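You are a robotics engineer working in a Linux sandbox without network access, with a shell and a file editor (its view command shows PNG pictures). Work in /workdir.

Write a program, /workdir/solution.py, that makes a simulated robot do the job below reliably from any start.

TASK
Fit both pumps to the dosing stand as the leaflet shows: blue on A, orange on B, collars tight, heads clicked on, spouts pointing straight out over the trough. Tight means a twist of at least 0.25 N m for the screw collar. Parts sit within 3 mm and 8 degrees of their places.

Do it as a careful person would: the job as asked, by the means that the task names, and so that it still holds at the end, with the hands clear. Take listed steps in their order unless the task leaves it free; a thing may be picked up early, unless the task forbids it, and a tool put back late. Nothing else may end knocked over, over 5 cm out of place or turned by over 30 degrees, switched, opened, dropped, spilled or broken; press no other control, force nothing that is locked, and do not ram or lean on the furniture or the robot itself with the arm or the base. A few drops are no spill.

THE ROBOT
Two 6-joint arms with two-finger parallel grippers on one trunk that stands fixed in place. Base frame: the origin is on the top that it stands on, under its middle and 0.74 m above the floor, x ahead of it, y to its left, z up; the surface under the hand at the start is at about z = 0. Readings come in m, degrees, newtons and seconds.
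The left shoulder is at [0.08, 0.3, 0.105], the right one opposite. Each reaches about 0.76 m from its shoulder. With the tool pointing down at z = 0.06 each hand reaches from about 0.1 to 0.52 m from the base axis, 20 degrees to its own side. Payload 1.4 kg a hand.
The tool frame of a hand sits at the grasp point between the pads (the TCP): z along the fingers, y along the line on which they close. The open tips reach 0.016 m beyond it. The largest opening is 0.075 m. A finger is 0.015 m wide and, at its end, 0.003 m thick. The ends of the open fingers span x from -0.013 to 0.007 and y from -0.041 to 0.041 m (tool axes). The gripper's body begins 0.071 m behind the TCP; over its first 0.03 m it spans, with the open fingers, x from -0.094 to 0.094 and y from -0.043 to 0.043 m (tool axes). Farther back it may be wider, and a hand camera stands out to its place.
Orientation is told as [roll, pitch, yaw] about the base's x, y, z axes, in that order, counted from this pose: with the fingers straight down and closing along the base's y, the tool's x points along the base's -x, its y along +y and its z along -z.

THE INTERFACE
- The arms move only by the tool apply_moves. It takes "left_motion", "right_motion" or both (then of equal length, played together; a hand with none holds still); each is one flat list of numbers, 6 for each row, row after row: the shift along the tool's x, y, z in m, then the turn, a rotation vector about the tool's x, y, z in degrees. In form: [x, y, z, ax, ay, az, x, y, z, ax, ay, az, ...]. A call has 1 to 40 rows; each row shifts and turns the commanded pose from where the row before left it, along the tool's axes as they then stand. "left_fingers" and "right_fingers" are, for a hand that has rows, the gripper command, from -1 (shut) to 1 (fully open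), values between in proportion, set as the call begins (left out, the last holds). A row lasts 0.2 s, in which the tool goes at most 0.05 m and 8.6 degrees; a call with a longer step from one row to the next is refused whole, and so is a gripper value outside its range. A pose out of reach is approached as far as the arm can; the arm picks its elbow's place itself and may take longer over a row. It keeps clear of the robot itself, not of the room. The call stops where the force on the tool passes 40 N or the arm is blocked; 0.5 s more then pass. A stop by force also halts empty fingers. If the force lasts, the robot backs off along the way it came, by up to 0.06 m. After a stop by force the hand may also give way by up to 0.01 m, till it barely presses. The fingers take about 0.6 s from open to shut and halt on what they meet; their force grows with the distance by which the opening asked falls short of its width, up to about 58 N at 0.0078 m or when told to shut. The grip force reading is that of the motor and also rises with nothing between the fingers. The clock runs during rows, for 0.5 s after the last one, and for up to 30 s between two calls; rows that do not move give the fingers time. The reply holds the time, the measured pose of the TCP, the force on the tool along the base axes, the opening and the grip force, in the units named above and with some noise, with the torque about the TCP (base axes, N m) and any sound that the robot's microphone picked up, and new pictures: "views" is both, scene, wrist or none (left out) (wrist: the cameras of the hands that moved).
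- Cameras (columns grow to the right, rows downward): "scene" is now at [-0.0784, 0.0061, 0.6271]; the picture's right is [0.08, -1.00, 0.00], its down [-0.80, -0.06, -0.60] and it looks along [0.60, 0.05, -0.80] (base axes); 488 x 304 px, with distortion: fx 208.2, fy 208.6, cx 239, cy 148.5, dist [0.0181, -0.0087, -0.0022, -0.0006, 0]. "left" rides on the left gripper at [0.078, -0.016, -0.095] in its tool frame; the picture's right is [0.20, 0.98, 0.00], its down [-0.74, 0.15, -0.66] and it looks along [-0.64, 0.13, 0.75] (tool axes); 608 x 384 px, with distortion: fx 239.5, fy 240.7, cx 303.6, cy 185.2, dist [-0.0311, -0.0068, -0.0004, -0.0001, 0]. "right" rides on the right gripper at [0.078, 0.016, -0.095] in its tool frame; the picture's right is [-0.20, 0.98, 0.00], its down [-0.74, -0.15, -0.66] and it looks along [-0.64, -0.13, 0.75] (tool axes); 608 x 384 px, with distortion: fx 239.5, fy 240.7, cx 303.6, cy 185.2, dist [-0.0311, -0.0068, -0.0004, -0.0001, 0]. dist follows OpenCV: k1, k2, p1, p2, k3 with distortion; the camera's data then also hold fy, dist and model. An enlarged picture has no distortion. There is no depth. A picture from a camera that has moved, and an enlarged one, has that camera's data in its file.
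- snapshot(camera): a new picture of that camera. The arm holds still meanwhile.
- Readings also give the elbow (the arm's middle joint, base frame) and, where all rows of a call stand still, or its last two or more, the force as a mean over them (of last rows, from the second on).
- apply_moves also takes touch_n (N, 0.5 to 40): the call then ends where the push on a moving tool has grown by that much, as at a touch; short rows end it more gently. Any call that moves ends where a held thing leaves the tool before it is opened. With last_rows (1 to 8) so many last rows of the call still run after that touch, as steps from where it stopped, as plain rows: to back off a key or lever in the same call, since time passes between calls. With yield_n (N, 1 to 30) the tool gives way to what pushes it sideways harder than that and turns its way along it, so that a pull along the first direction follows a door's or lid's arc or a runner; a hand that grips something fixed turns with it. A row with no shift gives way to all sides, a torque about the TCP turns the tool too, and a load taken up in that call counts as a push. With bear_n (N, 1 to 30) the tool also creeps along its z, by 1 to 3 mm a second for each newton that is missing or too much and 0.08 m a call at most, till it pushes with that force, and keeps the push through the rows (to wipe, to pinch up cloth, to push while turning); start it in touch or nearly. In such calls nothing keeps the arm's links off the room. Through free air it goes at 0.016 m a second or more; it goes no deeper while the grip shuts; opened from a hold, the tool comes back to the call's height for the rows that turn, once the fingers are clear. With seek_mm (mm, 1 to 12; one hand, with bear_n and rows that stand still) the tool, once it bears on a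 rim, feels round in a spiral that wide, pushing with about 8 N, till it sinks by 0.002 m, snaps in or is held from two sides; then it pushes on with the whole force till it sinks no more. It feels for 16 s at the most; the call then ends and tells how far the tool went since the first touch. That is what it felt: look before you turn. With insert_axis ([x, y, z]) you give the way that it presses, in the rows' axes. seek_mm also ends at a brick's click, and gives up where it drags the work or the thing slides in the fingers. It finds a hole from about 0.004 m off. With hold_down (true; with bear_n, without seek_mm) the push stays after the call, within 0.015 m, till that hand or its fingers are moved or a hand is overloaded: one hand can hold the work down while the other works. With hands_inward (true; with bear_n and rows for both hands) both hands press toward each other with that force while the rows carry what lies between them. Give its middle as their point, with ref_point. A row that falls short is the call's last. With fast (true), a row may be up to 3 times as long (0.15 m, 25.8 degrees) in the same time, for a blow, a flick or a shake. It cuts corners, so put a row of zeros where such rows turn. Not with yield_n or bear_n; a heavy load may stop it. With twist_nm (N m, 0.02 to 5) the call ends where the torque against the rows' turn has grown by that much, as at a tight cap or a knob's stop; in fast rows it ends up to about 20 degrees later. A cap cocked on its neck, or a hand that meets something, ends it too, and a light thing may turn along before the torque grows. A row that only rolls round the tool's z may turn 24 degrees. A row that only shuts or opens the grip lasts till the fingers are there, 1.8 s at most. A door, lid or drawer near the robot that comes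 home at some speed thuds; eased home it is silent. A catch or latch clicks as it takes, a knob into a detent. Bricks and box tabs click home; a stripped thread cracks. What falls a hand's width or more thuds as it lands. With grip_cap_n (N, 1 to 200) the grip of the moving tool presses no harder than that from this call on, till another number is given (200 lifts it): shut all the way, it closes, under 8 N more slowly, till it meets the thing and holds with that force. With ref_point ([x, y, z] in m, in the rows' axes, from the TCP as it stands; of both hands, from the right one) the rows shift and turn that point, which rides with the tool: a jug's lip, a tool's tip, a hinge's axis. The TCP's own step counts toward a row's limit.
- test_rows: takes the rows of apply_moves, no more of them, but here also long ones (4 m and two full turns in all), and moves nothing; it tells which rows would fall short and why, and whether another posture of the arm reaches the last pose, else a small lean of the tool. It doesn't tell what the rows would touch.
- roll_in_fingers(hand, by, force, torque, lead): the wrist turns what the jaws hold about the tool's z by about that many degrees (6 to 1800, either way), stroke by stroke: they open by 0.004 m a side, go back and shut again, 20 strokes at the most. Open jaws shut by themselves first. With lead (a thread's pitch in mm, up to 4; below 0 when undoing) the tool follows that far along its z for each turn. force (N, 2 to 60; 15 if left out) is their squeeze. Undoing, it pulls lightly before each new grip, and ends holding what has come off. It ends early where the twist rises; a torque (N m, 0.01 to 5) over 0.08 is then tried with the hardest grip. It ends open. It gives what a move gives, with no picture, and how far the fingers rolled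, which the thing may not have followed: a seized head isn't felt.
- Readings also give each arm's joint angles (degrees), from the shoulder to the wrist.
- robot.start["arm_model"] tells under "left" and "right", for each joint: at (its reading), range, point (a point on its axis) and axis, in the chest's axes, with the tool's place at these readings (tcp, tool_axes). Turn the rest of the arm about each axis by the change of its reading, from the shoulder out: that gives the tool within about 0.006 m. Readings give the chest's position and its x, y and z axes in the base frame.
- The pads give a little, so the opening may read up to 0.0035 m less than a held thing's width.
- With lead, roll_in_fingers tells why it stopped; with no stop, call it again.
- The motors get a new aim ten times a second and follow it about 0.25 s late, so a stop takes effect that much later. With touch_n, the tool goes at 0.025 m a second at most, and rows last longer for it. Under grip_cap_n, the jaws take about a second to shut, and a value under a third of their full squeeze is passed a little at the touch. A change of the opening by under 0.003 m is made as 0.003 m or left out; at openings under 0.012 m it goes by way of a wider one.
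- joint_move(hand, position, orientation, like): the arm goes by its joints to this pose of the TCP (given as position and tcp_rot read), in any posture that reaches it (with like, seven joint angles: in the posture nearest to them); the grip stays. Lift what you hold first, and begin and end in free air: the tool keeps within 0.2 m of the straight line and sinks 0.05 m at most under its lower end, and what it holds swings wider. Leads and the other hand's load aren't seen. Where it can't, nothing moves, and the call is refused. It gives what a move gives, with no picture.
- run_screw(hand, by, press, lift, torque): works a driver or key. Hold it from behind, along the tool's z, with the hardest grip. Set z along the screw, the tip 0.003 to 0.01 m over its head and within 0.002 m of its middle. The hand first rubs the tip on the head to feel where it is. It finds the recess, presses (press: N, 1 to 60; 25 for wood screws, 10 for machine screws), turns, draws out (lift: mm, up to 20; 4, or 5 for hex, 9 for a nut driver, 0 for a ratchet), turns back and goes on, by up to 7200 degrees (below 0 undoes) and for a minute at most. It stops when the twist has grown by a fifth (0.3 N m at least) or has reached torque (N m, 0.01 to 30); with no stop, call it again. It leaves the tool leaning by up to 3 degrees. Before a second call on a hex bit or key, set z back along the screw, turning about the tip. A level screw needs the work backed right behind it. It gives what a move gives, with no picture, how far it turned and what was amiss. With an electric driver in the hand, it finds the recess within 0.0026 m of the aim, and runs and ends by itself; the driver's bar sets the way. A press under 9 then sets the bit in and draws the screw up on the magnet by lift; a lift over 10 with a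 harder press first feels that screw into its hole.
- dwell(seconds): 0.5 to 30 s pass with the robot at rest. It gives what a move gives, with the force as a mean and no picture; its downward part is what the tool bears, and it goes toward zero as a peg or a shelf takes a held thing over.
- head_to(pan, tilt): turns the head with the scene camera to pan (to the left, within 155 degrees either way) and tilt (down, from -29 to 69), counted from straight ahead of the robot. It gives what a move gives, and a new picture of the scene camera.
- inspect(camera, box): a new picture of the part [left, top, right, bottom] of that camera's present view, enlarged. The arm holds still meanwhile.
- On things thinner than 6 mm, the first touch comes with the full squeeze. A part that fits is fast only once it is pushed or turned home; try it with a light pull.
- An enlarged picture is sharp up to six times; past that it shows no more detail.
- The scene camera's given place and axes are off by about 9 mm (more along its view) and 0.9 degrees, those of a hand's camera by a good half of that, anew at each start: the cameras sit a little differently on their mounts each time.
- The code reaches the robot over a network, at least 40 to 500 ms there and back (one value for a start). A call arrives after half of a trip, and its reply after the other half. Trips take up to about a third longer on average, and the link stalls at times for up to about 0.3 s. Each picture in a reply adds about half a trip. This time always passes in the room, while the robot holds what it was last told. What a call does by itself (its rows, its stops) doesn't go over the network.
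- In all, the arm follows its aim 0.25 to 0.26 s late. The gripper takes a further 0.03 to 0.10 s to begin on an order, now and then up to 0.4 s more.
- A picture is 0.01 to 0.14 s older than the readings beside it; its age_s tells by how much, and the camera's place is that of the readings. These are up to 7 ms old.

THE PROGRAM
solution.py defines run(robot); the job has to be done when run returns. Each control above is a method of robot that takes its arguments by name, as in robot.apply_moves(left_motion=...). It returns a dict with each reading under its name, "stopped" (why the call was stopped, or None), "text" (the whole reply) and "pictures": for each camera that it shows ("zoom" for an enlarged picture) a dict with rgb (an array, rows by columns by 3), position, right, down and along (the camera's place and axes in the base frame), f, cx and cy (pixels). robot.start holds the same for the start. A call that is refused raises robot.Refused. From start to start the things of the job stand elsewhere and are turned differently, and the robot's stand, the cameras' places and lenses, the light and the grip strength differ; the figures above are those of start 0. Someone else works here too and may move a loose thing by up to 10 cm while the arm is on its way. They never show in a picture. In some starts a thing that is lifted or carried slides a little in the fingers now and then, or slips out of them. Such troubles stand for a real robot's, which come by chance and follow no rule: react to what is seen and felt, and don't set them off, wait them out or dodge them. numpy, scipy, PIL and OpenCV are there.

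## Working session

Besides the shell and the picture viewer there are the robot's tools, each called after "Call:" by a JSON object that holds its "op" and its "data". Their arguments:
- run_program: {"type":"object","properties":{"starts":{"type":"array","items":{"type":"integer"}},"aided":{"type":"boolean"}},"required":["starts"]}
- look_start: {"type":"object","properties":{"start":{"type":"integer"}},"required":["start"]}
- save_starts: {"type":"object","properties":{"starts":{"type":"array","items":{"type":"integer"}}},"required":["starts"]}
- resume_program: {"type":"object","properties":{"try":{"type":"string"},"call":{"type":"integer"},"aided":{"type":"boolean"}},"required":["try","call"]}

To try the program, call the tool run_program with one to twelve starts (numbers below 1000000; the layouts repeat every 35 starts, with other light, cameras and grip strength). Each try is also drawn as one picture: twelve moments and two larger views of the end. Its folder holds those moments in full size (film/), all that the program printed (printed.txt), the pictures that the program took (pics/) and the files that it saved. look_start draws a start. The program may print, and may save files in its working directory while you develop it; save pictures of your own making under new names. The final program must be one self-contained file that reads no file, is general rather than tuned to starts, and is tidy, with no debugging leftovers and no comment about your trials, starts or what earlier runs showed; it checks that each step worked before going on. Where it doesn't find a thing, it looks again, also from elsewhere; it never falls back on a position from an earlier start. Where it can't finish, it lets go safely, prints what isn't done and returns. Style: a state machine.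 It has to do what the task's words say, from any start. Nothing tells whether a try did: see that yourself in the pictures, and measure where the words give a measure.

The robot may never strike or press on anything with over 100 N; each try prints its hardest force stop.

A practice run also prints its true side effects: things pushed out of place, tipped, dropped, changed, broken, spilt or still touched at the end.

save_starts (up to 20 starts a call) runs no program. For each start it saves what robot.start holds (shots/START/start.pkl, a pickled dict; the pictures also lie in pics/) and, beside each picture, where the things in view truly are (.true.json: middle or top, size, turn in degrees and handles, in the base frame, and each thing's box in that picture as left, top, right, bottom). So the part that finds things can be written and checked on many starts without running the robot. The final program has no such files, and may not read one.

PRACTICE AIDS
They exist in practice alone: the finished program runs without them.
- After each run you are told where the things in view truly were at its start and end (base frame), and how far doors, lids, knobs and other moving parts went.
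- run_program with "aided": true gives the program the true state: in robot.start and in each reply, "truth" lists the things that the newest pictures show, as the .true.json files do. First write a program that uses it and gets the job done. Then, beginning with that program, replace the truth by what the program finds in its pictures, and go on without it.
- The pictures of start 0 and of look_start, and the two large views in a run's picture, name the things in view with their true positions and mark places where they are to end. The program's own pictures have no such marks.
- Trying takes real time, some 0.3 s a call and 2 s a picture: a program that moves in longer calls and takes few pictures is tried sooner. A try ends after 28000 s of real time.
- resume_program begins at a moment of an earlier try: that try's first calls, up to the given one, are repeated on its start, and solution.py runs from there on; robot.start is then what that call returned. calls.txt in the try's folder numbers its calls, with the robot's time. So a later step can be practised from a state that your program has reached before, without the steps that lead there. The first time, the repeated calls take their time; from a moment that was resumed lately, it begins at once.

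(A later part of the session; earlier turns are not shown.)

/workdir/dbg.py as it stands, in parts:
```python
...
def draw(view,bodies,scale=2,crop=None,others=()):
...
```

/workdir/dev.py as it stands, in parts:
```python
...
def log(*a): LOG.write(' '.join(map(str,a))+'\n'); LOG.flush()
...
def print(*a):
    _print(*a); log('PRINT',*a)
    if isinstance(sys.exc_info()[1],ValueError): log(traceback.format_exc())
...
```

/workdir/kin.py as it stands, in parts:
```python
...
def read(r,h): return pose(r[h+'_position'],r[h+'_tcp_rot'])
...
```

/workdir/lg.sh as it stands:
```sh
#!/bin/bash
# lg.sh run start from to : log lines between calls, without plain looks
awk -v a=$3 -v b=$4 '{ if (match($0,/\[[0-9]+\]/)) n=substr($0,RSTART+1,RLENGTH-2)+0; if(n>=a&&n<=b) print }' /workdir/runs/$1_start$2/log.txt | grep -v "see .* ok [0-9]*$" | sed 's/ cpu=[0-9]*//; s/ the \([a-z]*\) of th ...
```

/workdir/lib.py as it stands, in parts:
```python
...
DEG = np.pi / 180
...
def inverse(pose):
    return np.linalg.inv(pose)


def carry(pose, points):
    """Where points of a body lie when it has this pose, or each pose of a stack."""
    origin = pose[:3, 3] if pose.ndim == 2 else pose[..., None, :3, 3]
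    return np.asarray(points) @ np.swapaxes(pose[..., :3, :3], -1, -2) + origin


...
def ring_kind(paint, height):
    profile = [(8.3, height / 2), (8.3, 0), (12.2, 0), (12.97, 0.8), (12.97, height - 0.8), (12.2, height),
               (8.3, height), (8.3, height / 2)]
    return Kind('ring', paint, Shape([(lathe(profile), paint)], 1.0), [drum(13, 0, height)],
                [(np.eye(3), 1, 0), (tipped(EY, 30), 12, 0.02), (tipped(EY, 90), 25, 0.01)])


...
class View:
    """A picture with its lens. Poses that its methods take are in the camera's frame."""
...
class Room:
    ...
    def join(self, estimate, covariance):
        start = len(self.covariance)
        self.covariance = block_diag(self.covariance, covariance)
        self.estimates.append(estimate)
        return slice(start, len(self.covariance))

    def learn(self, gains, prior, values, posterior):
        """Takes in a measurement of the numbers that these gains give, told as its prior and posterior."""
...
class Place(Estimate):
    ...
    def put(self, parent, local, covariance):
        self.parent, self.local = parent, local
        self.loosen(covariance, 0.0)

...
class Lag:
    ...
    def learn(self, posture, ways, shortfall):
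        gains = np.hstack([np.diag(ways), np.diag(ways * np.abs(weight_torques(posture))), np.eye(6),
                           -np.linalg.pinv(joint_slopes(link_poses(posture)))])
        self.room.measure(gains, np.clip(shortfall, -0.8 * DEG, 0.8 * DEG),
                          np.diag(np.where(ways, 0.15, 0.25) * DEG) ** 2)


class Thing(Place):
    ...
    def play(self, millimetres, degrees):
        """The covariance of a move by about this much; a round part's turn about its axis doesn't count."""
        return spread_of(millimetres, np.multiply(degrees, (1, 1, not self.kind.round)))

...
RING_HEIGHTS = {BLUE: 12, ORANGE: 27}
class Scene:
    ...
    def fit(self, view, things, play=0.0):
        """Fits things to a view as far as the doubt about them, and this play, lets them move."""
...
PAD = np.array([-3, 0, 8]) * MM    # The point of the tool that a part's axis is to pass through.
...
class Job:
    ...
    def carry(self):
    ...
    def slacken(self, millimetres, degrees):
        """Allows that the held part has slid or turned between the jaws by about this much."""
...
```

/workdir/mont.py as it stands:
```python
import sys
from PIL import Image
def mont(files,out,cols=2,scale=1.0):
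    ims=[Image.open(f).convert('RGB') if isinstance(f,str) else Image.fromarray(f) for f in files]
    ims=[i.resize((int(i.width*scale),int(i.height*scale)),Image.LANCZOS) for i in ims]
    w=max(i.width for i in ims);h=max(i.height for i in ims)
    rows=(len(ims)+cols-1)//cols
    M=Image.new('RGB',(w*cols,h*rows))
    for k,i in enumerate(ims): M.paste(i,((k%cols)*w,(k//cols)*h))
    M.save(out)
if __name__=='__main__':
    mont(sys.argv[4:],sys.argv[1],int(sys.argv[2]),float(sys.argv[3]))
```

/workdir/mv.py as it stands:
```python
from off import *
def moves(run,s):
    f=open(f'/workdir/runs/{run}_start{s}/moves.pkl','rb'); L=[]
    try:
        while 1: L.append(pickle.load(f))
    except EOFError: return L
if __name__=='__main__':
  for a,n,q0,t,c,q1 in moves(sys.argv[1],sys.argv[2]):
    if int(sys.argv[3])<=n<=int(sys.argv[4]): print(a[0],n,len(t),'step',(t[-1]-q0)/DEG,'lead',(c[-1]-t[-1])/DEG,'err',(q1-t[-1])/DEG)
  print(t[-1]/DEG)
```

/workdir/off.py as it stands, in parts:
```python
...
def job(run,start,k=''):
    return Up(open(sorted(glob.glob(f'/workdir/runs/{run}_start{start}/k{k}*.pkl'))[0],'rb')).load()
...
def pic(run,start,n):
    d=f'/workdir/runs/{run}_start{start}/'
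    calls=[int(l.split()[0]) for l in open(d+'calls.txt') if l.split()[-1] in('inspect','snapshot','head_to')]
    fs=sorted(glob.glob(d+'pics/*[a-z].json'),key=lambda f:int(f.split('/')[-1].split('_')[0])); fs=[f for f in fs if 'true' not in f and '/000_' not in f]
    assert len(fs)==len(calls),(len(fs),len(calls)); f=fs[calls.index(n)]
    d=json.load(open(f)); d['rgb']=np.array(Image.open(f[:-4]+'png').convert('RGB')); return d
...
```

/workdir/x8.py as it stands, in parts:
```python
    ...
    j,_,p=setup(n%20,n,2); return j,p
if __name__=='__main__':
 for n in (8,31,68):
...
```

```bash
cd /workdir && cat src/35_finder.py; ./lg.sh 021 4 36 62 170; ./lg.sh 021 4 528 545 170;  ./lg.sh 021 5 458 472 170
```

```text
# ---------------------------------------------------------------- finding things in a picture

def outline_of(view, shape, pose, limit=110):
    """Pixels, outward normals and paints along a body's outline, hidden stretches included."""
    index, outline, paint = shape.edges_from(inverse(pose)[:3, 3])
    keep = np.flatnonzero(outline)
    keep = keep[::1 + len(keep) // limit]
    points = carry(pose, shape.points[index[keep]])
    outward = unit(np.cross(shape.tangents[index[keep]] @ pose[:3, :3].T, points))
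    outward *= np.sign((outward * (shape.normals[index[keep]].sum(1) @ pose[:3, :3].T)).sum(1))[:, None]
    pixels = view.pixels(points)
    return pixels, unit(view.pixels(points + outward * MM) - pixels), paint[keep]


def find_fixture(view, kind, xs, ys, yaws, others=()):
    """The pose of a thing that stands flat on the table within these ranges, and its support."""
    to_camera = inverse(view.pose)
    others = [(shape, to_camera @ pose) for shape, pose in others]
    blocked = view.cover(others)
    cell = grid(*[np.arange(-2, 3) * 0.01] * 2, [0.0])
    trials = []
    for x, y, yaw in grid(np.arange(*xs, 0.05), np.arange(*ys, 0.05), np.arange(*yaws, 6) * DEG):
        pixels, normals, paints = outline_of(view, kind.shape, to_camera @ on_table(x, y, yaw))
        spots = view.pixels(carry(to_camera, cell + (x, y, 0.03)))
        pixels = pixels + (spots - spots[len(cell) // 2])[:, None]
        steps = view.step_across(pixels, normals, paints, view.focal[0] * 0.012)
        scores = np.where(sample(blocked, pixels), 0.3, steps).mean(1)
        trials.append((scores.max(), on_table(*(cell[scores.argmax(), :2] + (x, y)), yaw)))
    trials.sort(key=lambda trial: -trial[0])
    prior = np.diag([0.02, 0.02, 0.01, 0.01, 0.01, 0.15]) ** 2
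    fits = [Fit(view, [(kind.shape, to_camera @ pose)], others, prior, (10, 5, 3)) for _, pose in trials[:8]]
    best = max(fits, key=lambda fit: fit.odds[0].sum() / (len(fit.odds[0]) + 20))
    return view.pose @ best.poses[0], best.support[0]


def sample(mask, pixels):
    at = np.rint(pixels).astype(np.int32)
    return mask[np.clip(at[..., 1], 0, mask.shape[0] - 1), np.clip(at[..., 0], 0, mask.shape[1] - 1)]


class Sighting:
    """A part as found in one picture: its pose in the room and how well it explains the picture."""

    def __init__(self, score, pose, covariance):
        self.score, self.pose, self.covariance = score, pose, covariance


class Search:
    """Looks for loose parts in one view, among the known bodies (shape, pose) that may hide them."""

    def __init__(self, view, known, ground):
        self.view, self.ground = view, ground
        self.to_camera = inverse(view.pose)
        self.known = [(shape, self.to_camera @ pose) for shape, pose in known]
        rows, columns = np.mgrid[0:view.height:4, 0:view.width:4]
        spots = view.ground(np.stack([columns, rows], -1).reshape(-1, 2) + 1.5, 0.021)
        size = (view.width, view.height)
        blocked = view.hidden(carry(self.to_camera, spots), self.known).reshape(rows.shape)
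        self.blocked = cv2.resize(blocked.astype(np.float32), size) > 0.5
        nearby = (spots[:, 0] > 0.0) & (spots[:, 0] < 0.7) & (np.abs(spots[:, 1]) < 0.66)
        self.open = (cv2.resize(nearby.reshape(rows.shape).astype(np.float32), size) > 0.5) & ~self.blocked
        logs = np.log(view.rgb + 10)
        redness, blueness = logs[..., 0] - logs[..., 1], logs[..., 2] - logs[..., 0]
        table = self.open if self.open.sum() > 100 else np.ones_like(self.open)
        self.masks = {ORANGE: redness > np.clip(np.percentile(redness[table], 80) + 0.2, 0.36, 0.56),
                      BLUE: blueness > np.clip(np.percentile(blueness[table], 90) + 0.25, 0.3, 0.5)}

    def scale(self, point):
        """Pixels for a metre at that point of the room."""
        return self.view.focal[0] / max(carry(self.to_camera, point)[2], 0.03)

    def patches(self, paint):
        """Where something of this paint shows: a pixel and a mask (none for black) for each place."""
        if paint == BLACK:
            return [(pixel, None) for pixel in self.dark_spots()]
        mask = cv2.morphologyEx(self.masks[paint].astype(np.uint8), cv2.MORPH_CLOSE, np.ones((3, 3), np.uint8))
        count, labels, stats, middles = cv2.connectedComponentsWithStats(mask)
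        seen = np.bincount(labels[self.open], minlength=count)
        found = []
        for k in np.argsort(-seen[1:])[:8] + 1:
            area = seen[k] / self.scale(self.view.ground(middles[k], 0.02)) ** 2
            if area > (7 * MM) ** 2 and seen[k] > max(12, 0.25 * stats[k, cv2.CC_STAT_AREA]):
                found.append((middles[k], labels == k))
        return found

    def dark_spots(self):
        """The pixels where a collar's width of the table is darker than all round it."""
        spots = grid(np.arange(0.0, 0.7, 0.003), np.arange(-0.66, 0.66, 0.003), [0.02])
        points = carry(self.to_camera, spots).reshape(len(np.unique(spots[:, 0])), -1, 3)
        pixels = self.view.pixels(points)
        valid = (self.view.within(pixels) & (points[..., 2] > 0.03) & sample(self.open, pixels)).astype(np.float32)
        dark = sample(self.view.contrasts(1.0)[..., BLACK], pixels)
        away = length(grid(*[np.arange(-13, 14) * 3.0] * 2)).reshape(27, 27)
        shares, means = [], []
        for area in (away < 21, (away > 28) & (away < 39)):
            shares.append(cv2.filter2D(valid, -1, area / area.sum()))
            means.append(cv2.filter2D(dark * valid, -1, area / area.sum()) / np.maximum(shares[-1], 0.01))
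        depth = (means[0] - means[1]) * (shares[0] > 0.45) * (shares[1] > 0.3)
        peaks = (depth >= cv2.dilate(depth, np.ones((15, 15), np.uint8))) & (depth > 0.45)
        return pixels[peaks][np.argsort(-depth[peaks])[:5]]

    def resting(self, kind, rotation, pixel):
        """The pose in which a part, so turned, shows at that pixel and lies on what is under it."""
        offsets = (kind.shape.points[::9] - kind.anchor) @ rotation.T
        lowest = self.view.ground(pixel, -offsets[:, 2].min())
        upward = (self.view.pose[:3, 3] - lowest) / (self.view.pose[2, 3] - lowest[2])
        spots = lowest + np.linspace(0, BOARD_TOP, 9)[:, None] * upward
        points = spots[:, None] + offsets
        free = (points[..., 2] - self.ground(points)).min(1) > -0.6 * MM
        return frame(rotation, spots[free.argmax()] - rotation @ kind.anchor)

    def guesses(self, kind, pixel):
        """The likeliest poses of a part near that pixel, for each way it may lie."""
        step = max(3 * MM * self.scale(self.view.ground(pixel, 0.02)), 1.5)
        shifts = grid(*[np.arange(-5, 6) * step] * 2)
        for rest, count, oddness in kind.rests:
            height = BOARD_TOP / 2 - ((kind.shape.corners - kind.anchor) @ rest.T)[:, 2].min()
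            spot = self.view.ground(pixel, height)
            trials = []
            for yaw in np.arange(count) * 2 * np.pi / count:
                rotation = turn(EZ * yaw) @ rest
                pose = self.to_camera @ frame(rotation, spot - rotation @ kind.anchor)
                pixels, normals, paints = outline_of(self.view, kind.shape, pose)
                pixels = pixels + shifts[:, None]
                steps = self.view.step_across(pixels, normals, paints, round(max(step, 2.0)))
                scores = np.where(sample(self.blocked, pixels), 0.35, steps).mean(1)
                trials.append((scores.max(), rotation, pixel + shifts[scores.argmax()]))
            scores = np.array([trial[0] for trial in trials])
            peaks = (scores >= np.roll(scores, 1)) & (scores >= np.roll(scores, -1)) & (scores > 0.15)
            for k in [k for k in np.argsort(-scores) if peaks[k]][:2]:
                yield self.resting(kind, *trials[k][1:]), oddness

    def settle(self, kind, pose, reach):
        """Fits a part that lies about so; its height stays close to the one at which it rests."""
        spread = np.zeros((6, 6))
        spread[:3, :3] = pose[:3, :3].T * (0.01, 0.01, 0.002)
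        spread[3:, 3:] = np.eye(3) * 0.25
        spread[:3, 3:] = np.cross(kind.anchor, spread[3:, 3:]).T
        return Fit(self.view, [(kind.shape, self.to_camera @ pose)], self.known, spread @ spread.T,
                   narrowing(reach * self.scale(pose[:3, 3]), 3.0))

    def blackness(self, filled):
        """The share of these pixels that is far darker than the table about them."""
        about = cv2.dilate(filled.astype(np.uint8), np.ones((int(np.sqrt(filled.sum())) | 1,) * 2, np.uint8)) > 0
        inside, about = filled & self.open, about & ~filled & self.open
        if not inside.any() or not about.any():
            return 0.0
        light = self.view.rgb.max(2)
        return (light[inside] < 0.58 * np.percentile(light[about], 65)).mean()

    def rate(self, kind, fit, patch):
        edges = fit.edges[0]
        if len(edges.points) < 15:
            return 0.0
        filled = self.view.cover([(kind.shape, fit.poses[0])])
        outer = edges.outline & ~sample(filled, edges.pixels + 2.5 * edges.normals)
        sharp = self.view.step_across(edges.pixels[outer], edges.normals[outer], edges.paint[outer], 2)
        score = 0.5 * sharp.sum() / (outer.sum() + 2) + 0.5 * fit.support[0]
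        if patch is None:
            score *= self.blackness(filled)
        else:
            filled = cv2.dilate(filled.astype(np.uint8), np.ones((3, 3), np.uint8)) > 0
            score *= (patch & filled & self.open).sum() / (patch & self.open).sum()
        return score * (0.7 + 0.3 * min(1.0, 1.3 * len(edges.points) / edges.expected))

    def sighting(self, kind, pixel, patch):
        """The pose of a part of this kind that best explains a patch, if any."""
        trials = []
        for pose, oddness in self.guesses(kind, pixel):
            fit = self.settle(kind, pose, 7 * MM)
            trials.append((self.rate(kind, fit, patch) - oddness, fit))
        if not trials:
            return None
        score, fit = max(trials, key=lambda trial: trial[0])
        pixel = self.view.pixels(carry(fit.poses[0], kind.anchor))
        fit = self.settle(kind, self.resting(kind, (self.view.pose @ fit.poses[0])[:3, :3], pixel), 0)
        return Sighting(score, self.view.pose @ fit.poses[0], fit.covariance)
[36] t=111 GRASP blue barrel w 25.0 F [-5.2 1.5 0.9]
[41] t=118 LIFT blue barrel ps [136.2 -118.8 -90.3 78.5 43.5 118.4] w 13.9 F [-0.7 0.2 -0.1]
 [42] apply_moves {} stopped in row 6 (left hand): the held thing left the tool
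PRINT Setback with blue barrel: stopped in row 6 (left hand): the held thing left the tool; the commanded pose is now the measured one
[42] t=120 RECOVER blue barrel ps [136.5 -118.6 -45.5 76.1 47.6 119.8] w 3.4 F [1.1 0.5 -1. ]
[44] t=123 REVIEW blue barrel w 10.1 F [0.6 0.1 0.1]
 [51] see scene f1232 ok 3 MISS ['orange ring']
[52] t=130 CHOOSE blue barrel w 10.1 F [-0.8 -2. -2.4]
[52] t=130 APPROACH blue barrel w 10.1 F [-0.8 -2. -2.4]
 plan left cost 1.1 at [0. 0. 28.] lean 80
[58] t=148 GRASP blue barrel w 25.0 F [1.9 0.7 1.3]
[62] t=154 LIFT blue barrel ps [132.6 -118. -90.2 93.6 -18.7 96.3] w 13.9 F [1.8 0.1 -0.3]
 [530] felt miss [0.9 -0.5 -0.6] ps [-0. 0. -0. 0. -0. 0.] w 35.8 F [-3.2 -2.8 -3.1]
[530] t=1163 CHECK blue ring ps [-0. 0. -0. 0. -0. 0.] w 35.8 F [-3.2 -2.8 -3.1]
 [531] see right f776 ok 6 blue ring[-0.6 0.4 -0.2 -0.6 -1.1]
[532] t=1163 CHOOSE blue ring ps [-0.5 0.2 -0.1 -1.3 -0.7 -0. ] w 35.8 F [-3.2 -2.8 -3.1]
[532] t=1163 APPROACH orange ring w 35.8 F [-3.2 -2.8 -3.1]
 plan left cost 3.2 at [0. 0. 18.5] lean 88
 [537] see left f810 ok 2 orange ring[1. 0.8 0.1 2. -1.9]
PRINT Setback with orange ring: something holds the left hand back
[540] t=1188 RECOVER orange ring w 36.5 F [10.5 -0.4 0.6]
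[542] t=1190 REVIEW orange ring w 46.3 F [-3.1 -0.2 -0.2]
 [468] settle x6 tol 0.5 [0.7 0.2 -0.6] F [-1.2 2.7 -1.8]
 [469] felt miss [1. -1. 2.] ps [-1.2 -1.1 35.2 -0.3 0.5 0.1] w 24.9 F [1.3 -3.8 2.6]
 [470] felt miss [0.9 -3.2 16.9] ps [-4.2 -1.2 21.6 -1. 2.4 0.1] w 24.9 F [0.6 1.3 7.8]
PRINT Setback with orange ring: it sticks on its way down
[470] t=776 RECOVER orange ring ps [-4.2 -1.2 21.6 -1. 2.4 0.1] w 24.9 F [0.6 1.3 7.8]
 [472] felt miss [-0.3 -0.7 -0.7] ps [4.5 -1. 65.2 -1.1 2.2 0.5] w 24.9 F [-0.8 0.1 -2.9]
[472] t=779 REVIEW orange ring ps [4.5 -1. 65.2 -1.1 2.2 0.5] w 24.9 F [-0.8 0.1 -2.9]
```

```bash
cd /workdir && python3 mv.py 021 4 533 541;  ./lg.sh 021 4 545 560 170; ./lg.sh 021 5 445 470 170; python3 mv.py 021 5 458 470; ls runs/021_start5/o4[56]*; rm v/a.png; python3 mont.py v/a.png 2 0.8 runs/021_start4/o536.jpg runs/021_start4/o537.jpg runs/021_start5/o461.jpg runs/021_start5/o462.jpg
```

```text
r 534 36 step [-113.71  -34.44   37.3    -2.15   -2.63    1.24] lead [-0.12 -0.41  0.42 -0.34 -0.22  0.23] err [ 0.46 -0.06  0.09  0.05 -0.36 -0.03]
l 535 25 step [-78.19  41.88 -18.33  -9.4   -1.95  -2.14] lead [-0.08  0.67 -0.33 -0.35 -0.31 -0.2 ] err [ 0.18  0.09 -3.68  3.42  0.07 -0.39]
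l 538 3 step [ 0.32  3.66  2.03 -2.51 -0.71  2.8 ] lead [ 0.08  0.67  0.83 -0.72 -0.36  0.34] err [ 0.01 -0.11 -2.7   2.85  0.36  0.1 ]
l 539 2 step [ 0.    0.04  2.82 -2.96 -0.37 -0.11] lead [-0.06  0.74  1.06 -0.98 -0.5  -0.  ] err [-0.02  0.17 -2.48  2.37  0.02  0.07]
l 540 1 step [ 0.02 -0.18  2.5  -2.38 -0.02 -0.07] lead [-0.07 -0.89  1.24 -1.19 -0.24 -0.03] err [-0.13  0.04 -2.43  2.37  0.17  0.07]
[-70.54  -8.24  94.06  72.49  -1.37   4.19]
[549] t=1197 CHOOSE orange ring w 46.3 F [2.8 2.2 1.8]
[549] t=1197 APPROACH orange ring w 46.3 F [2.8 2.2 1.8]
 plan left cost 4.0 at [0. 0. 18.5] lean 88
 [558] settle x5 tol 2.0 [-1.7 0.9 2.7] F [-9.3 1.2 -2.8]
[558] t=1218 GRASP orange ring w 36.5 F [-9.3 1.2 -2.8]
 [449] settle x4 tol 1.0 [0.3 0.8 0. ] F [0. -0.6 0.7]
[450] t=755 LIFT orange ring ps [246.2 -85. -112.6 0. -0.2 118.1] w 25.0 F [-0.6 0.3 0.8]
 [451] felt miss [-1.1 0.9 -1.4] ps [246.9 -83.7 -69. 0.1 -0.3 118.2] w 25.0 F [-0.1 0. -2.8]
 [452] see left f649 ok 1 orange ring[-0.1 -0.6 -2.6 -7.8 -5.5]
[452] t=757 CARRY orange ring ps [248. -84.5 -70.6 8.6 -4.6 118.4] w 25.0 F [-0.1 0. -2.8]
 [454] see left f657 ok 1 orange ring[-0.7 -0.6 0.1 0.5 0.6]
 [455] see left f240 ok 10 orange ring[-1. -0.6 -0.3 -0.2 0.1]
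[455] t=762 FIT_RING orange ring ps [-0.8 -1.1 60.9 0.1 -0.4 -1.1] w 24.9 F [-0.5 2.5 -1.8]
 [468] settle x6 tol 0.5 [0.7 0.2 -0.6] F [-1.2 2.7 -1.8]
 [469] felt miss [1. -1. 2.] ps [-1.2 -1.1 35.2 -0.3 0.5 0.1] w 24.9 F [1.3 -3.8 2.6]
 [470] felt miss [0.9 -3.2 16.9] ps [-4.2 -1.2 21.6 -1. 2.4 0.1] w 24.9 F [0.6 1.3 7.8]
PRINT Setback with orange ring: it sticks on its way down
[470] t=776 RECOVER orange ring ps [-4.2 -1.2 21.6 -1. 2.4 0.1] w 24.9 F [0.6 1.3 7.8]
l 459 1 step [-0.01 -0.16  0.55  0.24 -0.18  0.23] lead [-0.05 -0.5   0.56 -0.2  -0.2   0.35] err [ 0.1  -0.16 -0.14 -0.05  0.02 -0.02]
l 460 1 step [-0.1   0.16  0.14  0.05 -0.02  0.02] lead [-0.2   0.41  0.6  -0.18 -0.02  0.13] err [-0.02 -0.07 -0.02  0.03 -0.01 -0.1 ]
l 463 1 step [ 0.01  0.11  1.95 -1.38 -0.13  0.37] lead [-0.05  0.43  0.6  -0.78 -0.21  0.36] err [ 0.13 -0.06  0.05  0.1  -0.08 -0.1 ]
l 464 1 step [-0.13  0.07 -0.06 -0.1   0.09  0.09] lead [-0.21  0.45 -0.09 -0.81  0.19  0.39] err [-0.03  0.04 -0.02 -0.16  0.04 -0.03]
l 465 1 step [ 0.03 -0.03  0.02  0.16 -0.04  0.03] lead [-0.06  0.01  0.25 -0.16 -0.19  0.17] err [-0.13 -0.09  0.43 -0.34  0.   -0.03]
l 466 1 step [ 0.13  0.09 -0.43  0.34 -0.    0.03] lead [ 0.09  0.45 -0.12 -0.07 -0.01  0.17] err [ 0.05 -0.04  0.38 -0.36 -0.03 -0.02]
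l 467 1 step [-0.05  0.04 -0.38  0.36  0.03  0.02] lead [-0.19  0.02 -0.22  0.01 -0.    0.17] err [-0.1  -0.06  0.26  0.06 -0.06  0.04]
l 468 1 step [ 0.1   0.06 -0.26 -0.06  0.06 -0.04] lead [ 0.09  0.46 -0.28 -0.65  0.19  0.17] err [-0.04 -0.    0.13 -0.14  0.31  0.02]
[-68.64  -7.87  93.55  72.06  -2.18  -2.27]
runs/021_start5/o452.jpg
runs/021_start5/o454.jpg
runs/021_start5/o455.jpg
runs/021_start5/o457.jpg
runs/021_start5/o458.jpg
runs/021_start5/o461.jpg
runs/021_start5/o462.jpg
```

View /workdir/v/a.png

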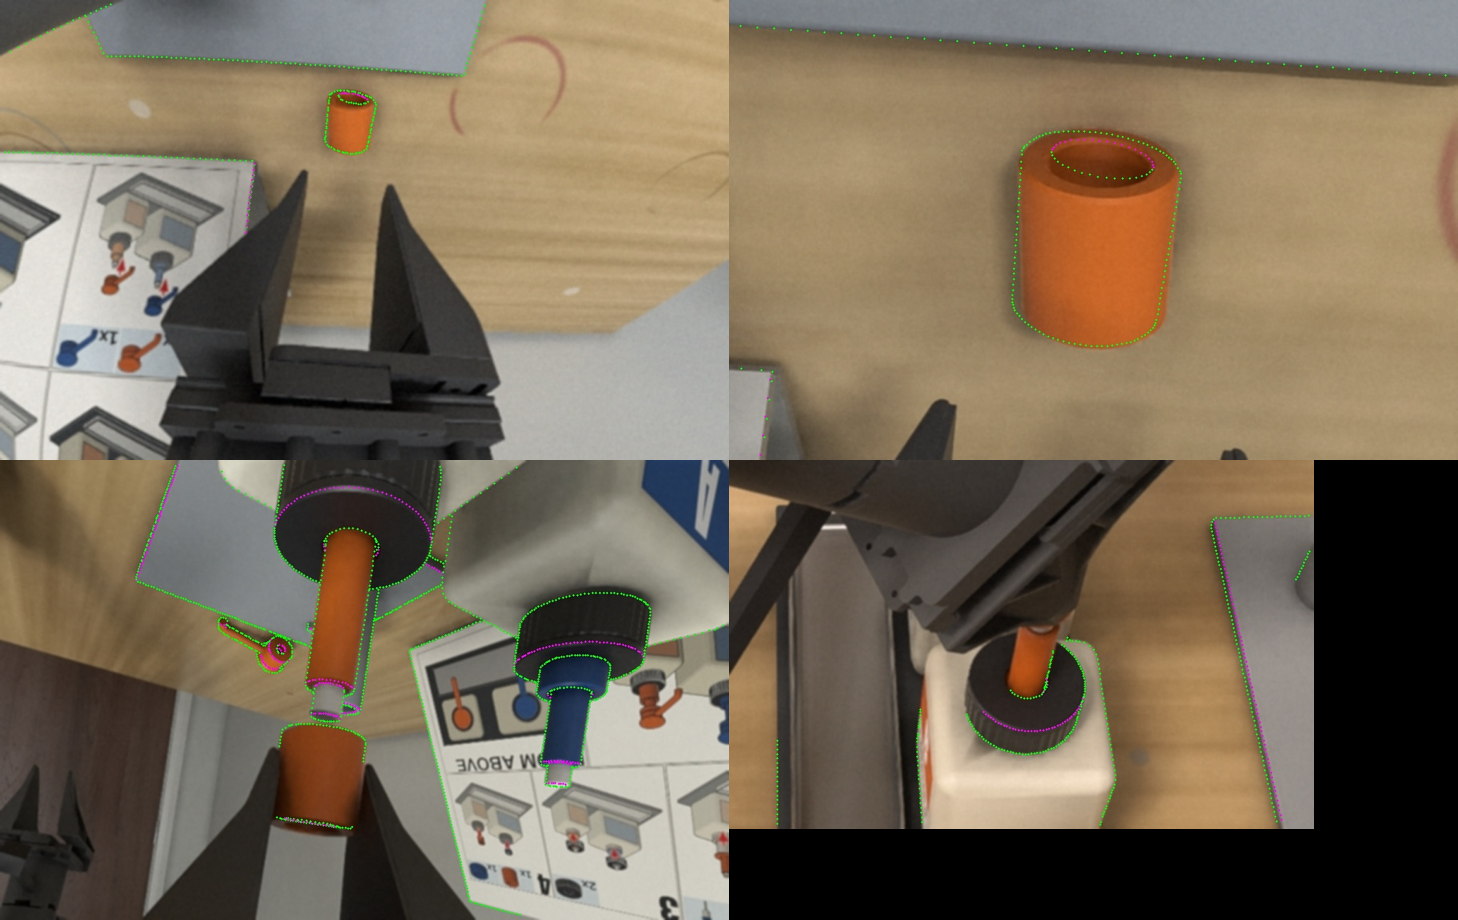

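```bash
cd /workdir && cat src/30_vision.py; python3 - <<'E'
from off import *
a=pic('021',5,452)['rgb']; b=np.array(Image.open('runs/021_start5/o452.jpg').resize(a.shape[1::-1]))
Image.fromarray(np.hstack([np.clip(a*1.6,0,255).astype(np.uint8),b])).save('v/a.png'); print(a.shape)
E
```

```text
# ---------------------------------------------------------------- pictures

class View:
    """A picture with its lens. Poses that its methods take are in the camera's frame."""

    def __init__(self, picture, camera=None):
        self.camera = camera
        self.rgb = cv2.GaussianBlur(np.asarray(picture['rgb'], np.float32), (0, 0), 0.7)
        self.height, self.width = self.rgb.shape[:2]
        self.focal = np.array([picture['f'], picture.get('fy', picture['f'])], float)
        self.centre = np.array([picture['cx'], picture['cy']], float) - 0.5
        self.dist = np.asarray(picture.get('dist', np.zeros(5)), float)
        axes = np.array([picture['right'], picture['down'], picture['along']], float).T
        self.told = frame(Rotation.from_matrix(axes).as_matrix(), picture['position'])
        self.blurred = {}

    @property
    def pose(self):
        return self.camera.pose

    def pixels(self, points):
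        flat = points[..., :2] / np.maximum(points[..., 2:], 1e-3)
        if self.dist.any():
            k1, k2, p1, p2, k3 = self.dist
            x, y = np.clip(flat[..., 0], -2, 2), np.clip(flat[..., 1], -2, 2)
            r2 = np.minimum(x * x + y * y, 2.8)
            flat = flat * (1 + r2 * (k1 + r2 * (k2 + r2 * k3)))[..., None] + np.stack(
                [2 * p1 * x * y + p2 * (r2 + 2 * x * x), p1 * (r2 + 2 * y * y) + 2 * p2 * x * y], -1)
        return flat * self.focal + self.centre

    def within(self, pixels, border=0):
        return ((pixels >= border) & (pixels <= [self.width - 1 - border, self.height - 1 - border])).all(-1)

    def ground(self, pixels, z):
        """The points of the room at height z that show at these pixels."""
        rays = np.ones(pixels.shape[:-1] + (3,))
        rays[..., :2] = (pixels - self.centre) / self.focal
        for _ in range(4 * self.dist.any()):
            rays[..., :2] += (pixels - self.pixels(rays)) / self.focal
        rays = rays @ self.pose[:3, :3].T
        return self.pose[:3, 3] + rays * (z - self.pose[2, 3]) / np.minimum(rays[..., 2:], -1e-3)

    def contrasts(self, blur):
        """For each paint, an image that is higher on that paint."""
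        if blur not in self.blurred:
            logs = np.log(self.rgb + 10)
            self.blurred[blur] = cv2.GaussianBlur(logs, (0, 0), blur) @ CONTRAST.T
        return self.blurred[blur]

    def step_across(self, pixels, normals, paints, reach):
        """How clearly, up to 1, each paint ends within reach of its pixel."""
        image = self.contrasts(round(0.3 + 0.35 * reach, 1))
        sides = []
        for sign in (-1, 1):
            at = np.rint(pixels + sign * reach * normals).astype(np.int32)
            sides.append(image[np.clip(at[..., 1], 0, self.height - 1),
                               np.clip(at[..., 0], 0, self.width - 1), paints])
        return np.clip(sides[0] - sides[1], -0.3, 1.0) * self.within(pixels)

    def faces(self, shape, pose):
        """The triangles of a shape that face the camera."""
        eye = inverse(pose)[:3, 3]
        front = ((eye - shape.triangles[:, 0]) * shape.facing).sum(1) > 0
        triangles = carry(pose, shape.triangles[front])
        return triangles[triangles[:, :, 2].min(1) > 0.005]

    def cover(self, bodies, grow=0):
        """The mask of the pixels that the bodies (shape, pose) fill."""
        mask = np.zeros((self.height, self.width), np.uint8)
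        for shape, pose in bodies:
            corners = np.clip(self.pixels(self.faces(shape, pose)), -5000, 5000)
            for triangle in np.rint(corners * 16).astype(np.int32):
                cv2.fillConvexPoly(mask, triangle, 1, shift=4)
        return cv2.dilate(mask, np.ones((2 * grow + 1,) * 2, np.uint8)) > 0

    def hidden(self, points, bodies):
        """Which of the points lie behind one of the bodies (shape, pose)."""
        result = np.zeros(len(points), bool)
        depth = length(points)
        rays = points / depth[:, None]
        for shape, pose in bodies:
            middle = carry(pose, shape.middle)
            near = np.flatnonzero(~result & (length(np.cross(rays, middle)) < shape.radius)
                                  & (depth > length(middle) - shape.radius))
            if not len(near):
                continue
            a, b, c = self.faces(shape, pose).transpose(1, 0, 2)
            through = np.ones((len(near), len(a)), bool)
            for p, q in ((a, b), (b, c), (c, a)):
                through &= rays[near] @ np.cross(p, q).T <= 0
            ray, face = np.nonzero(through)
            normal = np.cross(b - a, c - a)[face]
            hit = (normal * a[face]).sum(1) / np.minimum((normal * rays[near[ray]]).sum(1), -1e-15)
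            result[near[ray[hit < depth[near[ray]] - 1.2 * MM]]] = True
        return result


class Edges:
    """The visible edge samples of one body in one view, and the picture's edges near them."""

    def __init__(self, view, shape, pose, others=(), limit=400):
        index, outline, paint = shape.edges_from(inverse(pose)[:3, 3])
        points = carry(pose, shape.points[index])
        pixels = view.pixels(points)
        along = view.pixels(points + shape.tangents[index] @ pose[:3, :3].T) - pixels
        keep = np.flatnonzero(view.within(pixels, 3) & (points[:, 2] > 0.02))
        framed = max(len(keep), 1) / max(len(index), 1)
        run = np.cumsum(length(along[keep]))
        if len(keep):
            keep = keep[np.diff(run // max(2.0, run[-1] / (2 * limit)), prepend=-1) > 0]
        keep = keep[~view.hidden(points[keep], [(shape, pose)])]
        self.expected = max(len(keep), 1) / framed
        keep = keep[~view.hidden(points[keep], others)]
        bulge = unit(shape.normals[index[keep]].sum(1)) @ pose[:3, :3].T
        outward = view.pixels(points[keep] + bulge * MM) - pixels[keep]
        normals = unit(along[keep] @ [[0, -1], [1, 0]])
        self.normals = normals * np.where((normals * outward).sum(1) < 0, -1, 1)[:, None]
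        self.view, self.index, self.points = view, index[keep], shape.points[index[keep]]
        self.pixels, self.outline, self.paint = pixels[keep], outline[keep], paint[keep]

    def probe(self, reach):
        """Finds the best edges of the picture along each sample's normal."""
        steps = np.arange(-int(reach) - 4, int(reach) + 5)
        if not len(self.points):
            self.offsets = self.scores = np.zeros((0, 1))
            return
        line = self.pixels[:, None] + steps[:, None] * self.normals[:, None]
        beside = (self.normals @ [[0, 1], [-1, 0]])[:, None]
        colours = np.mean([cv2.remap(self.view.rgb, (line + side * beside).astype(np.float32), None,
                                     cv2.INTER_LINEAR, borderMode=cv2.BORDER_REPLICATE)
                           for side in (-1.2, 0, 1.2)], 0)
        slope = length(colours[:, 3:-1] - colours[:, 1:-3])
        before, here, after = slope[:, :-2], slope[:, 1:-1], slope[:, 2:]
        logs = np.log(colours + 10)
        change = logs[:, 1:-5] - logs[:, 5:-1]
        painted = np.clip(np.einsum('nkc,nc->nk', change, CONTRAST[self.paint]), 0, 1) ** 2
        plain = np.clip(length(change) / 0.35, 0, 1) ** 2
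        score = np.where(self.outline[:, None], np.maximum(painted, 0.15 * plain), 0.4 * plain)
        score = score * ((here >= before) & (here > after))
        offset = steps[3:-3] + np.clip(0.5 * (after - before) / np.maximum(2 * here - before - after, 1e-3), -1, 1)
        best = np.argsort(-score, 1)[:, :5]
        self.offsets = np.take_along_axis(offset, best, 1)
        self.scores = np.take_along_axis(score, best, 1)

    def moved(self, pose):
        """How far along its normal each sample lies from where it was probed."""
        return ((self.view.pixels(carry(pose, self.points)) - self.pixels) * self.normals).sum(1)

    def pull(self, moved, spread):
        """The distance from each sample to the edge that it likely belongs to, and how likely."""
        gaps = self.offsets - moved[:, None]
        odds = self.scores * np.exp(-0.5 * (gaps / spread) ** 2)
        total = odds.sum(1)
        return (odds * gaps).sum(1) / (total + 1e-9), total / (total + 0.2)

    def slopes(self, pose):
        """How each sample moves along its normal with a twist of the body."""
        points = carry(pose, self.points)
        here = self.view.pixels(points)
        pushes = np.stack([((self.view.pixels(points + 1e-5 * axis) - here) * self.normals).sum(1)
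                           for axis in pose[:3, :3].T], 1) * 1e5
        return np.hstack([pushes, np.cross(self.points, pushes)])


class Fit:
    """Twists bodies (shape, pose in the camera's frame) until their edges lie on the picture's.

    prior is the covariance of all their twists; reaches are the search widths of the rounds, in pixels.
    """

    def __init__(self, view, bodies, others, prior, reaches, start=None):
        count = len(bodies)
        twists = np.zeros((count, 6)) if start is None else start.reshape(count, 6)
        firmness = inverse(prior)
        for reach in reaches:
            placed = [(shape, pose @ nudge(twist)) for (shape, pose), twist in zip(bodies, twists)]
            self.edges = [Edges(view, *placed[k], placed[:k] + placed[k + 1:] + others) for k in range(count)]
            slopes = [edges.slopes(pose) for edges, (_, pose) in zip(self.edges, placed)]
            for edges in self.edges:
                edges.probe(reach)
            for spread in np.geomspace(reach / 2, max(reach / 6, 1.0), 8):
                information, pull = firmness.copy(), -firmness @ twists.ravel()
                self.odds = []
                for k, edges in enumerate(self.edges):
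                    gaps, odds = edges.pull(edges.moved(bodies[k][1] @ nudge(twists[k])), spread)
                    # Samples of one body err together, so many of them count as fewer.
                    weighted = slopes[k].T * odds / (0.5 + len(odds) / 150) / max(spread / 2, 1.0)
                    own = slice(6 * k, 6 * k + 6)
                    information[own, own] += weighted @ slopes[k]
                    pull[own] += weighted @ gaps
                    self.odds.append(odds)
                twists = twists + np.linalg.solve(information, pull).reshape(count, 6)
        self.twists = twists.ravel()
        self.covariance = inverse(information)
        self.strain = np.sqrt(self.twists @ firmness @ self.twists)
        self.poses = [pose @ nudge(twist) for (_, pose), twist in zip(bodies, twists)]
        self.hits = np.array([(odds > 0.2).sum() for odds in self.odds])
        self.support = self.hits / np.maximum([len(odds) for odds in self.odds], 1)


def narrowing(reach, last=4.0):
    """Search widths from this one down to the last."""
    reach = max(reach, 1.5 * last)
    return np.geomspace(reach, last, int(np.ceil(np.log2(reach / last))) + 1)


def best_fit(view, bodies, others, prior):
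    """A fit whose search is as wide as the prior is vague; a wide one is tried from several starts."""
    edges = [Edges(view, *body, bodies[:k] + bodies[k + 1:] + others, 100) for k, body in enumerate(bodies)]
    slopes = block_diag(*[e.slopes(pose) for e, (_, pose) in zip(edges, bodies)])
    reach = min(2.5 * np.percentile(np.sqrt(((slopes @ prior) * slopes).sum(1)), 90), 60) if len(slopes) else 0
    fits = [Fit(view, bodies, others, prior, narrowing(reach))]
    if reach > 14:
        starts = np.random.default_rng(0).normal(size=(600, len(prior))) @ np.linalg.cholesky(prior).T
        scores = np.zeros(len(starts))
        for e, (_, pose), twists in zip(edges, bodies, starts.reshape(len(starts), -1, 1, 6).swapaxes(0, 1)):
            points = e.points[e.outline]
            pixels = view.pixels(carry(pose, points + twists[..., :3] + np.cross(twists[..., 3:], points)))
            scores += view.step_across(pixels, e.normals[e.outline], e.paint[e.outline], round(reach / 6)).sum(1)
        fits += [Fit(view, bodies, others, prior, narrowing(reach / 2), starts[k])
                 for k in np.argsort(-scores)[:1 if fits[0].support.min() > 0.85 else 4]]
    return max(fits, key=lambda fit: np.concatenate([[0], *fit.odds]).mean() - 0.004 * fit.strain)
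(384, 608, 3)
```

View /workdir/v/a.png

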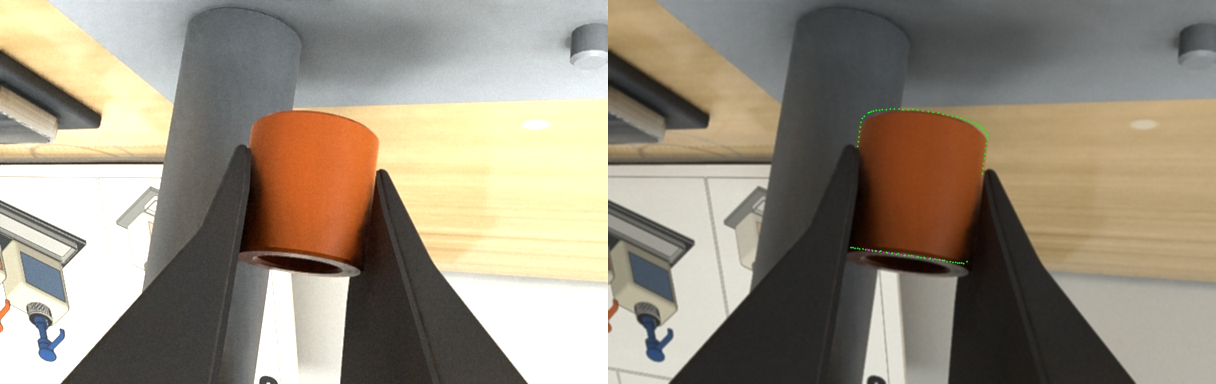

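```bash
cd /workdir && sed -n 1,95p src/20_mesh.py; for d in runs/021_start*; do awk '/ LIFT /{f=1} f&&/ see /{print; f=0}' $d/log.txt | sed "s/^ */${d##*start} /; s/see [a-z]* f[0-9]* ok//; s/  */ /g" | grep '\].*\[' ; done
```

```text
# ---------------------------------------------------------------- shapes

BLUE, ORANGE, BLACK, WHITE, GREY, UNSEEN = range(6)

# For each paint, the mix of log red, green and blue that sets it off from what lies around it.
CONTRAST = np.array([[-1.8, 0, 1.8], [3.2, -3.2, 0], [-0.9, -0.9, 0], [0, 1.0, 2.4],
                     [-2.6, 0, 2.6], [0, 0, 0]], np.float32)


def circle(radius, z, count=40):
    angles = np.arange(count) * 2 * np.pi / count
    return np.stack([radius * np.cos(angles), radius * np.sin(angles), np.full(count, z)], 1)


def lathe(profile, at=(0, 0, 0)):
    """The rings of a turned part; the profile (radius, height in mm) runs up its outside."""
    return np.array([circle(radius, z) for radius, z in profile]) + at


def slab(half_x, half_y, corner, profile, at=(0, 0, 0)):
    """The rings of a closed block; the profile gives inset and height in mm."""
    angles = np.linspace(0, np.pi / 2, 6) if corner else np.array([np.pi / 4])
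    rings = []
    for inset, z in profile:
        radius = max(corner - inset, 0.05 if corner else 0.0)
        rings.append([(sx * (half_x - inset - radius) + radius * np.cos(angle + k * np.pi / 2),
                       sy * (half_y - inset - radius) + radius * np.sin(angle + k * np.pi / 2), z)
                      for k, (sx, sy) in enumerate([(1, 1), (-1, 1), (-1, -1), (1, -1)])
                      for angle in angles])
    return capped(np.array(rings)) + at


def pipe(path):
    """The rings of a round pipe along a path of (x, z, radius) in mm."""
    centres = np.array([(x, 0.0, z) for x, z, _ in path])
    steps = unit(np.diff(centres, axis=0))
    ways = unit(np.vstack([steps[:1], steps[:-1] + steps[1:], steps[-1:]]))
    return capped(np.array([centre + circle(stop[2], 0, 20) @ [np.cross(EY, way), EY, way]
                            for centre, way, stop in zip(centres, ways, path)]))


def capped(rings):
    ends = [np.tile(ring.mean(0), (1, len(ring), 1)) for ring in (rings[0], rings[-1])]
    return np.concatenate([ends[0], rings, ends[1]])


class Shape:
    """A mesh made of stacks of rings, with sample points along all its edges."""

    def __init__(self, lofts, spacing=1.5, counts=None):
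        edges, triangles = [], []
        for rings, paint in lofts:
            rings = np.asarray(rings, float) * MM
            ahead = np.roll(rings, -1, 1)
            normal = unit(np.cross(ahead[1:] - rings[:-1], rings[1:] - ahead[:-1]))
            coat = np.broadcast_to(np.reshape(paint, (-1, 1, 1)), normal.shape[:2] + (1,))
            edges.append(np.concatenate([rings[1:-1], ahead[1:-1], normal[:-1], normal[1:],
                                         coat[:-1], coat[1:]], 2).reshape(-1, 14))
            edges.append(np.concatenate([rings[:-1], rings[1:], np.roll(normal, 1, 1), normal,
                                         coat, coat], 2).reshape(-1, 14))
            for corners in ((rings[:-1], ahead[:-1], ahead[1:]), (rings[:-1], ahead[1:], rings[1:])):
                triangles.append(np.stack(corners, 2).reshape(-1, 3, 3))
        triangles = np.concatenate(triangles)
        facing = np.cross(triangles[:, 1] - triangles[:, 0], triangles[:, 2] - triangles[:, 0])
        solid = length(facing) > 1e-10
        self.triangles, self.facing = triangles[solid], facing[solid]
        corners = self.triangles.reshape(-1, 3)
        self.corners = np.unique(corners.round(6), axis=0)
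        self.middle = (corners.min(0) + corners.max(0)) / 2
        self.radius = length(corners - self.middle).max()

        edges = np.concatenate(edges)
        spans = length(edges[:, 3:6] - edges[:, :3])
        if counts is None:
            counts = np.where(spans > 1e-4, np.maximum(np.round(spans / (spacing * MM)), 1), 0).astype(int)
        self.counts = counts
        shares = np.concatenate([(np.arange(count) + 0.5) / count for count in counts if count])
        edges = np.repeat(edges, counts, 0)
        self.points = edges[:, :3] + (edges[:, 3:6] - edges[:, :3]) * shares[:, None]
        self.tangents = (edges[:, 3:6] - edges[:, :3]) / np.repeat(counts, counts)[:, None]
        self.normals = edges[:, 6:12].reshape(-1, 2, 3)
        self.paints = edges[:, 12:].astype(int)
        self.sharp = (self.normals[:, 0] * self.normals[:, 1]).sum(1) < np.cos(50 * DEG)

    def edges_from(self, eye):
        """The samples on outlines and creases: index, whether on an outline, and paint."""
        front = np.einsum('nij,nj->ni', self.normals, eye - self.points) > 0
        outline = front[:, 0] != front[:, 1]
        paint = np.where(front[:, 0], self.paints[:, 0], self.paints[:, 1])
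        index = np.flatnonzero((outline | (front.all(1) & self.sharp)) & (paint != UNSEEN))
        return index, outline[index], paint[index]


class Block:
    """A box with rounded upright edges (sizes in mm), for distances; a cylinder is one."""
1 [43] 1 blue barrel[ 0.2 -0.1 -1.7 0.7 -0.3]
1 [265] 1 collar[-0.1 -0.5 0.4 0.3 0.8]
1 [419] 1 blue ring[-0.6 -0. 0. 0. 1.6]
1 [461] 1 orange ring[ 2.5 -1.9 -1.3 -1.6 -0.6]
1 [498] 1 blue head[-0.9 -0.1 0.6 -0.3 -0.3]
1 [539] 1 orange head[ 0.6 -0.6 -0.2 0.3 -1.2]
10 [111] 1 collar[1. 0.4 0.4 0.2 0.5]
10 [227] 1 collar[ 0.7 -1. 0.3 -0.2 1.3]
10 [395] 1 blue ring[-0.3 0.1 -0.1 0. 1.5]
10 [432] 1 orange ring[ 1.6 -0.2 1.2 0.1 -0.6]
10 [474] 1 blue head[-1. 0.4 -0.2 -0. -1.5]
10 [518] 1 orange head[ 0.5 0.1 -0.1 1.8 -0.4]
11 [39] 1 blue barrel[ 0.7 0.1 -1.3 0.7 -1.1]
11 [105] 1 collar[ 0.5 1. -0.1 0.1 0. ]
11 [395] 1 orange ring[-2.2 2.2 -1.5 0.3 2.4]
11 [429] 1 blue head[0.3 0.4 0.7 0.2 0.6]
11 [498] 1 orange head[-0. 0.5 0.1 0.1 -1.2]
15 [75] 1 orange barrel[-0.4 -0.2 1.3 -0.3 0.2]
15 [110] 1 collar[ 4.7 2.1 -2. 1.7 -3.9]
15 [255] 1 collar[0.2 0.6 0.5 0.4 0.6]
15 [397] 1 blue ring[-1.6 -0. 0.3 0.1 0.7]
15 [432] 1 orange ring[ 1.1 -0.5 -0.7 -1.1 6.2]
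15 [467] 1 blue head[-0.5 -0.5 0.7 -0.4 -0.5]
15 [503] 1 orange head[ 0.7 1.6 -0.4 1.1 -1.6]
4 [64] 1 blue barrel[ 1.1 -0.6 1.5 -0. -0.1]
4 [109] 1 orange barrel[ 8.4 -5. 1.7 0. 0.1]
4 [372] 1 collar[-0.8 -0.7 -0.3 0.4 -0.1]
4 [508] 1 blue ring[-0.5 -0.6 -0.7 0.2 1.4]
4 [566] 1 orange ring[ 2.4 0. -0.4 0.2 -5.4]
4 [694] 1 orange head[-0. -0.4 -0.6 -1. 0.1]
5 [277] 1 collar[-0. 0. 1.2 0.4 0. ]
5 [452] 1 orange ring[-0.1 -0.6 -2.6 -7.8 -5.5]
5 [530] 1 blue head[ 1. 1. -0.1 -0.2 -0.6]
5 [566] 1 orange head[-0.3 -1.4 1.1 -2.4 0.4]
5 [585] 1 orange head[ 0.2 0.4 1.7 -2.9 0.8]
5 [604] 1 orange head[-0.3 -0.1 1.1 0. 0.2]
5 [622] 1 orange head[ 0.4 -0.3 -0.2 -0.8 0.4]
8 [42] 1 blue barrel[ 0.3 -0.3 1. -0.1 0.2]
8 [75] 1 orange barrel[ 0.5 0.1 0.8 -0.3 0.5]
8 [125] 1 collar[-0.6 -1.3 0.1 0.2 0.4]
8 [241] 1 collar[-0.1 -1.3 1. 0.3 0.1]
```

```bash
cd /workdir && cat > x10.py <<'E'
from off import *
from multiprocessing import Pool
def cases(run,kinds):
    for f in sorted(glob.glob(f'runs/{run}_start*/k*_fit_*.pkl')):
        if f.split('_')[-1][:-4] in kinds:
            s=int(f.split('start')[1].split('/')[0]); k=int(f.split('/k')[1][:3]); yield run,s,k
def f(a):
    run,s,k=a; o=[]; ims=[]
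    L=open(f'runs/{run}_start{s}/log.txt').read().split('\n'); n0=max(int(l[1:l.index(']')]) for l in L if ' CARRY ' in l and int(l[1:l.index(']')])<=k)
    for n in (n0,k-1):
        j=job(run,s,f'{k:03d}_fit'); sc=j.scene; p=j.part; arm=j.arm
        if p.kind.name=='ring': p.kind=ring_kind(p.kind.paint,RING_HEIGHTS[p.kind.paint])
        p.put(arm.tool,inverse(j.plan.tool),p.play(.7,1)); j.slacken(2.5,6)
        v=View(pic(run,s,n),arm.camera); g,pr,fit=sc.fit(v,[p]); sc.room.learn(g,pr,fit.twists,fit.covariance)
        m=j.plan.grips.middle[:3,3]; d=carry(p.local,m)-PAD; t=np.cross(inverse(j.plan.tool)[:3,2],p.local[:3,2])
        o.append(f'{np.round(np.r_[d*1000,t[1]/DEG],1)} s{fit.support[0]:.2f} n{len(fit.odds[0])}')
        ims.append(draw(v,[(p.kind.shape,fit.poses[0])],1,(230,230)))
    return f'{s} {p.name[:9]} '+' | '.join(o),ims
if __name__=='__main__':
    R=Pool(2).map(f,list(cases(sys.argv[1],sys.argv[2:])))
    for r in R: print(r[0])
    ims=[i for r in R for i in r[1]]; ims+=[ims[0]*0]*(-len(ims)%6)
    Image.fromarray(np.vstack([np.hstack(ims[i:i+6]) for i in range(0,len(ims),6)])).save('v/a.png')
E
python3 x10.py 021 ring
```

```text
1 blue ring [-0.1 -0.  -1.5  1.2] s0.96 n116 | [-0.2 -0.  -1.5  1.2] s0.96 n116
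1 orange ri [-0.4  0.2  3.  -0.4] s0.67 n130 | [ 1.5  0.  -1.1 -0.1] s0.97 n151
10 blue ring [-1.7  0.1  0.2  1.1] s0.92 n124 | [-1.8  0.   0.3  0.8] s0.93 n115
10 orange ri [-0.   0.2 -0.2  0.7] s0.96 n127 | [-0.2  0.1  0.1  1. ] s1.00 n126
11 blue ring [-1.8  0.   0.  -0.2] s0.98 n122 | [-2.5 -0.   0.8 -0.6] s0.96 n124
11 orange ri [-1.7  0.4  2.1 -2. ] s0.67 n150 | [-1.2  0.3  0.3  3.2] s0.82 n133
15 blue ring [ 0.9 -0.1 -1.7  0.7] s0.85 n126 | [ 0.8 -0.1 -1.5  0.4] s0.98 n126
15 orange ri [ 2.5  0.  -2.9 -5.3] s0.92 n101 | [ 2.5  0.1 -2.4 -2.3] s0.99 n134
4 blue ring [-1.2  0.1  0.5 -0.9] s0.93 n123 | [-1.3  0.1  0.6 -1.2] s0.97 n122
4 orange ri [-0.3  0.  -1.2  5.6] s0.90 n138 | [-0.3  0.  -1.3  5.5] s0.88 n138
5 blue ring [-0.8  0.   0.2  0.2] s0.93 n117 | [-0.8  0.   0.1  0.2] s0.95 n115
5 orange ri [-2.   0.6  3.3  9.2] s0.94 n117 | [-1.3  0.2  0.1 -2.1] s0.90 n123
5 orange ri [-0.4 -0.1 -2.1  4.9] s0.94 n139 | [-0.3 -0.2 -2.2  5.5] s0.97 n139
```

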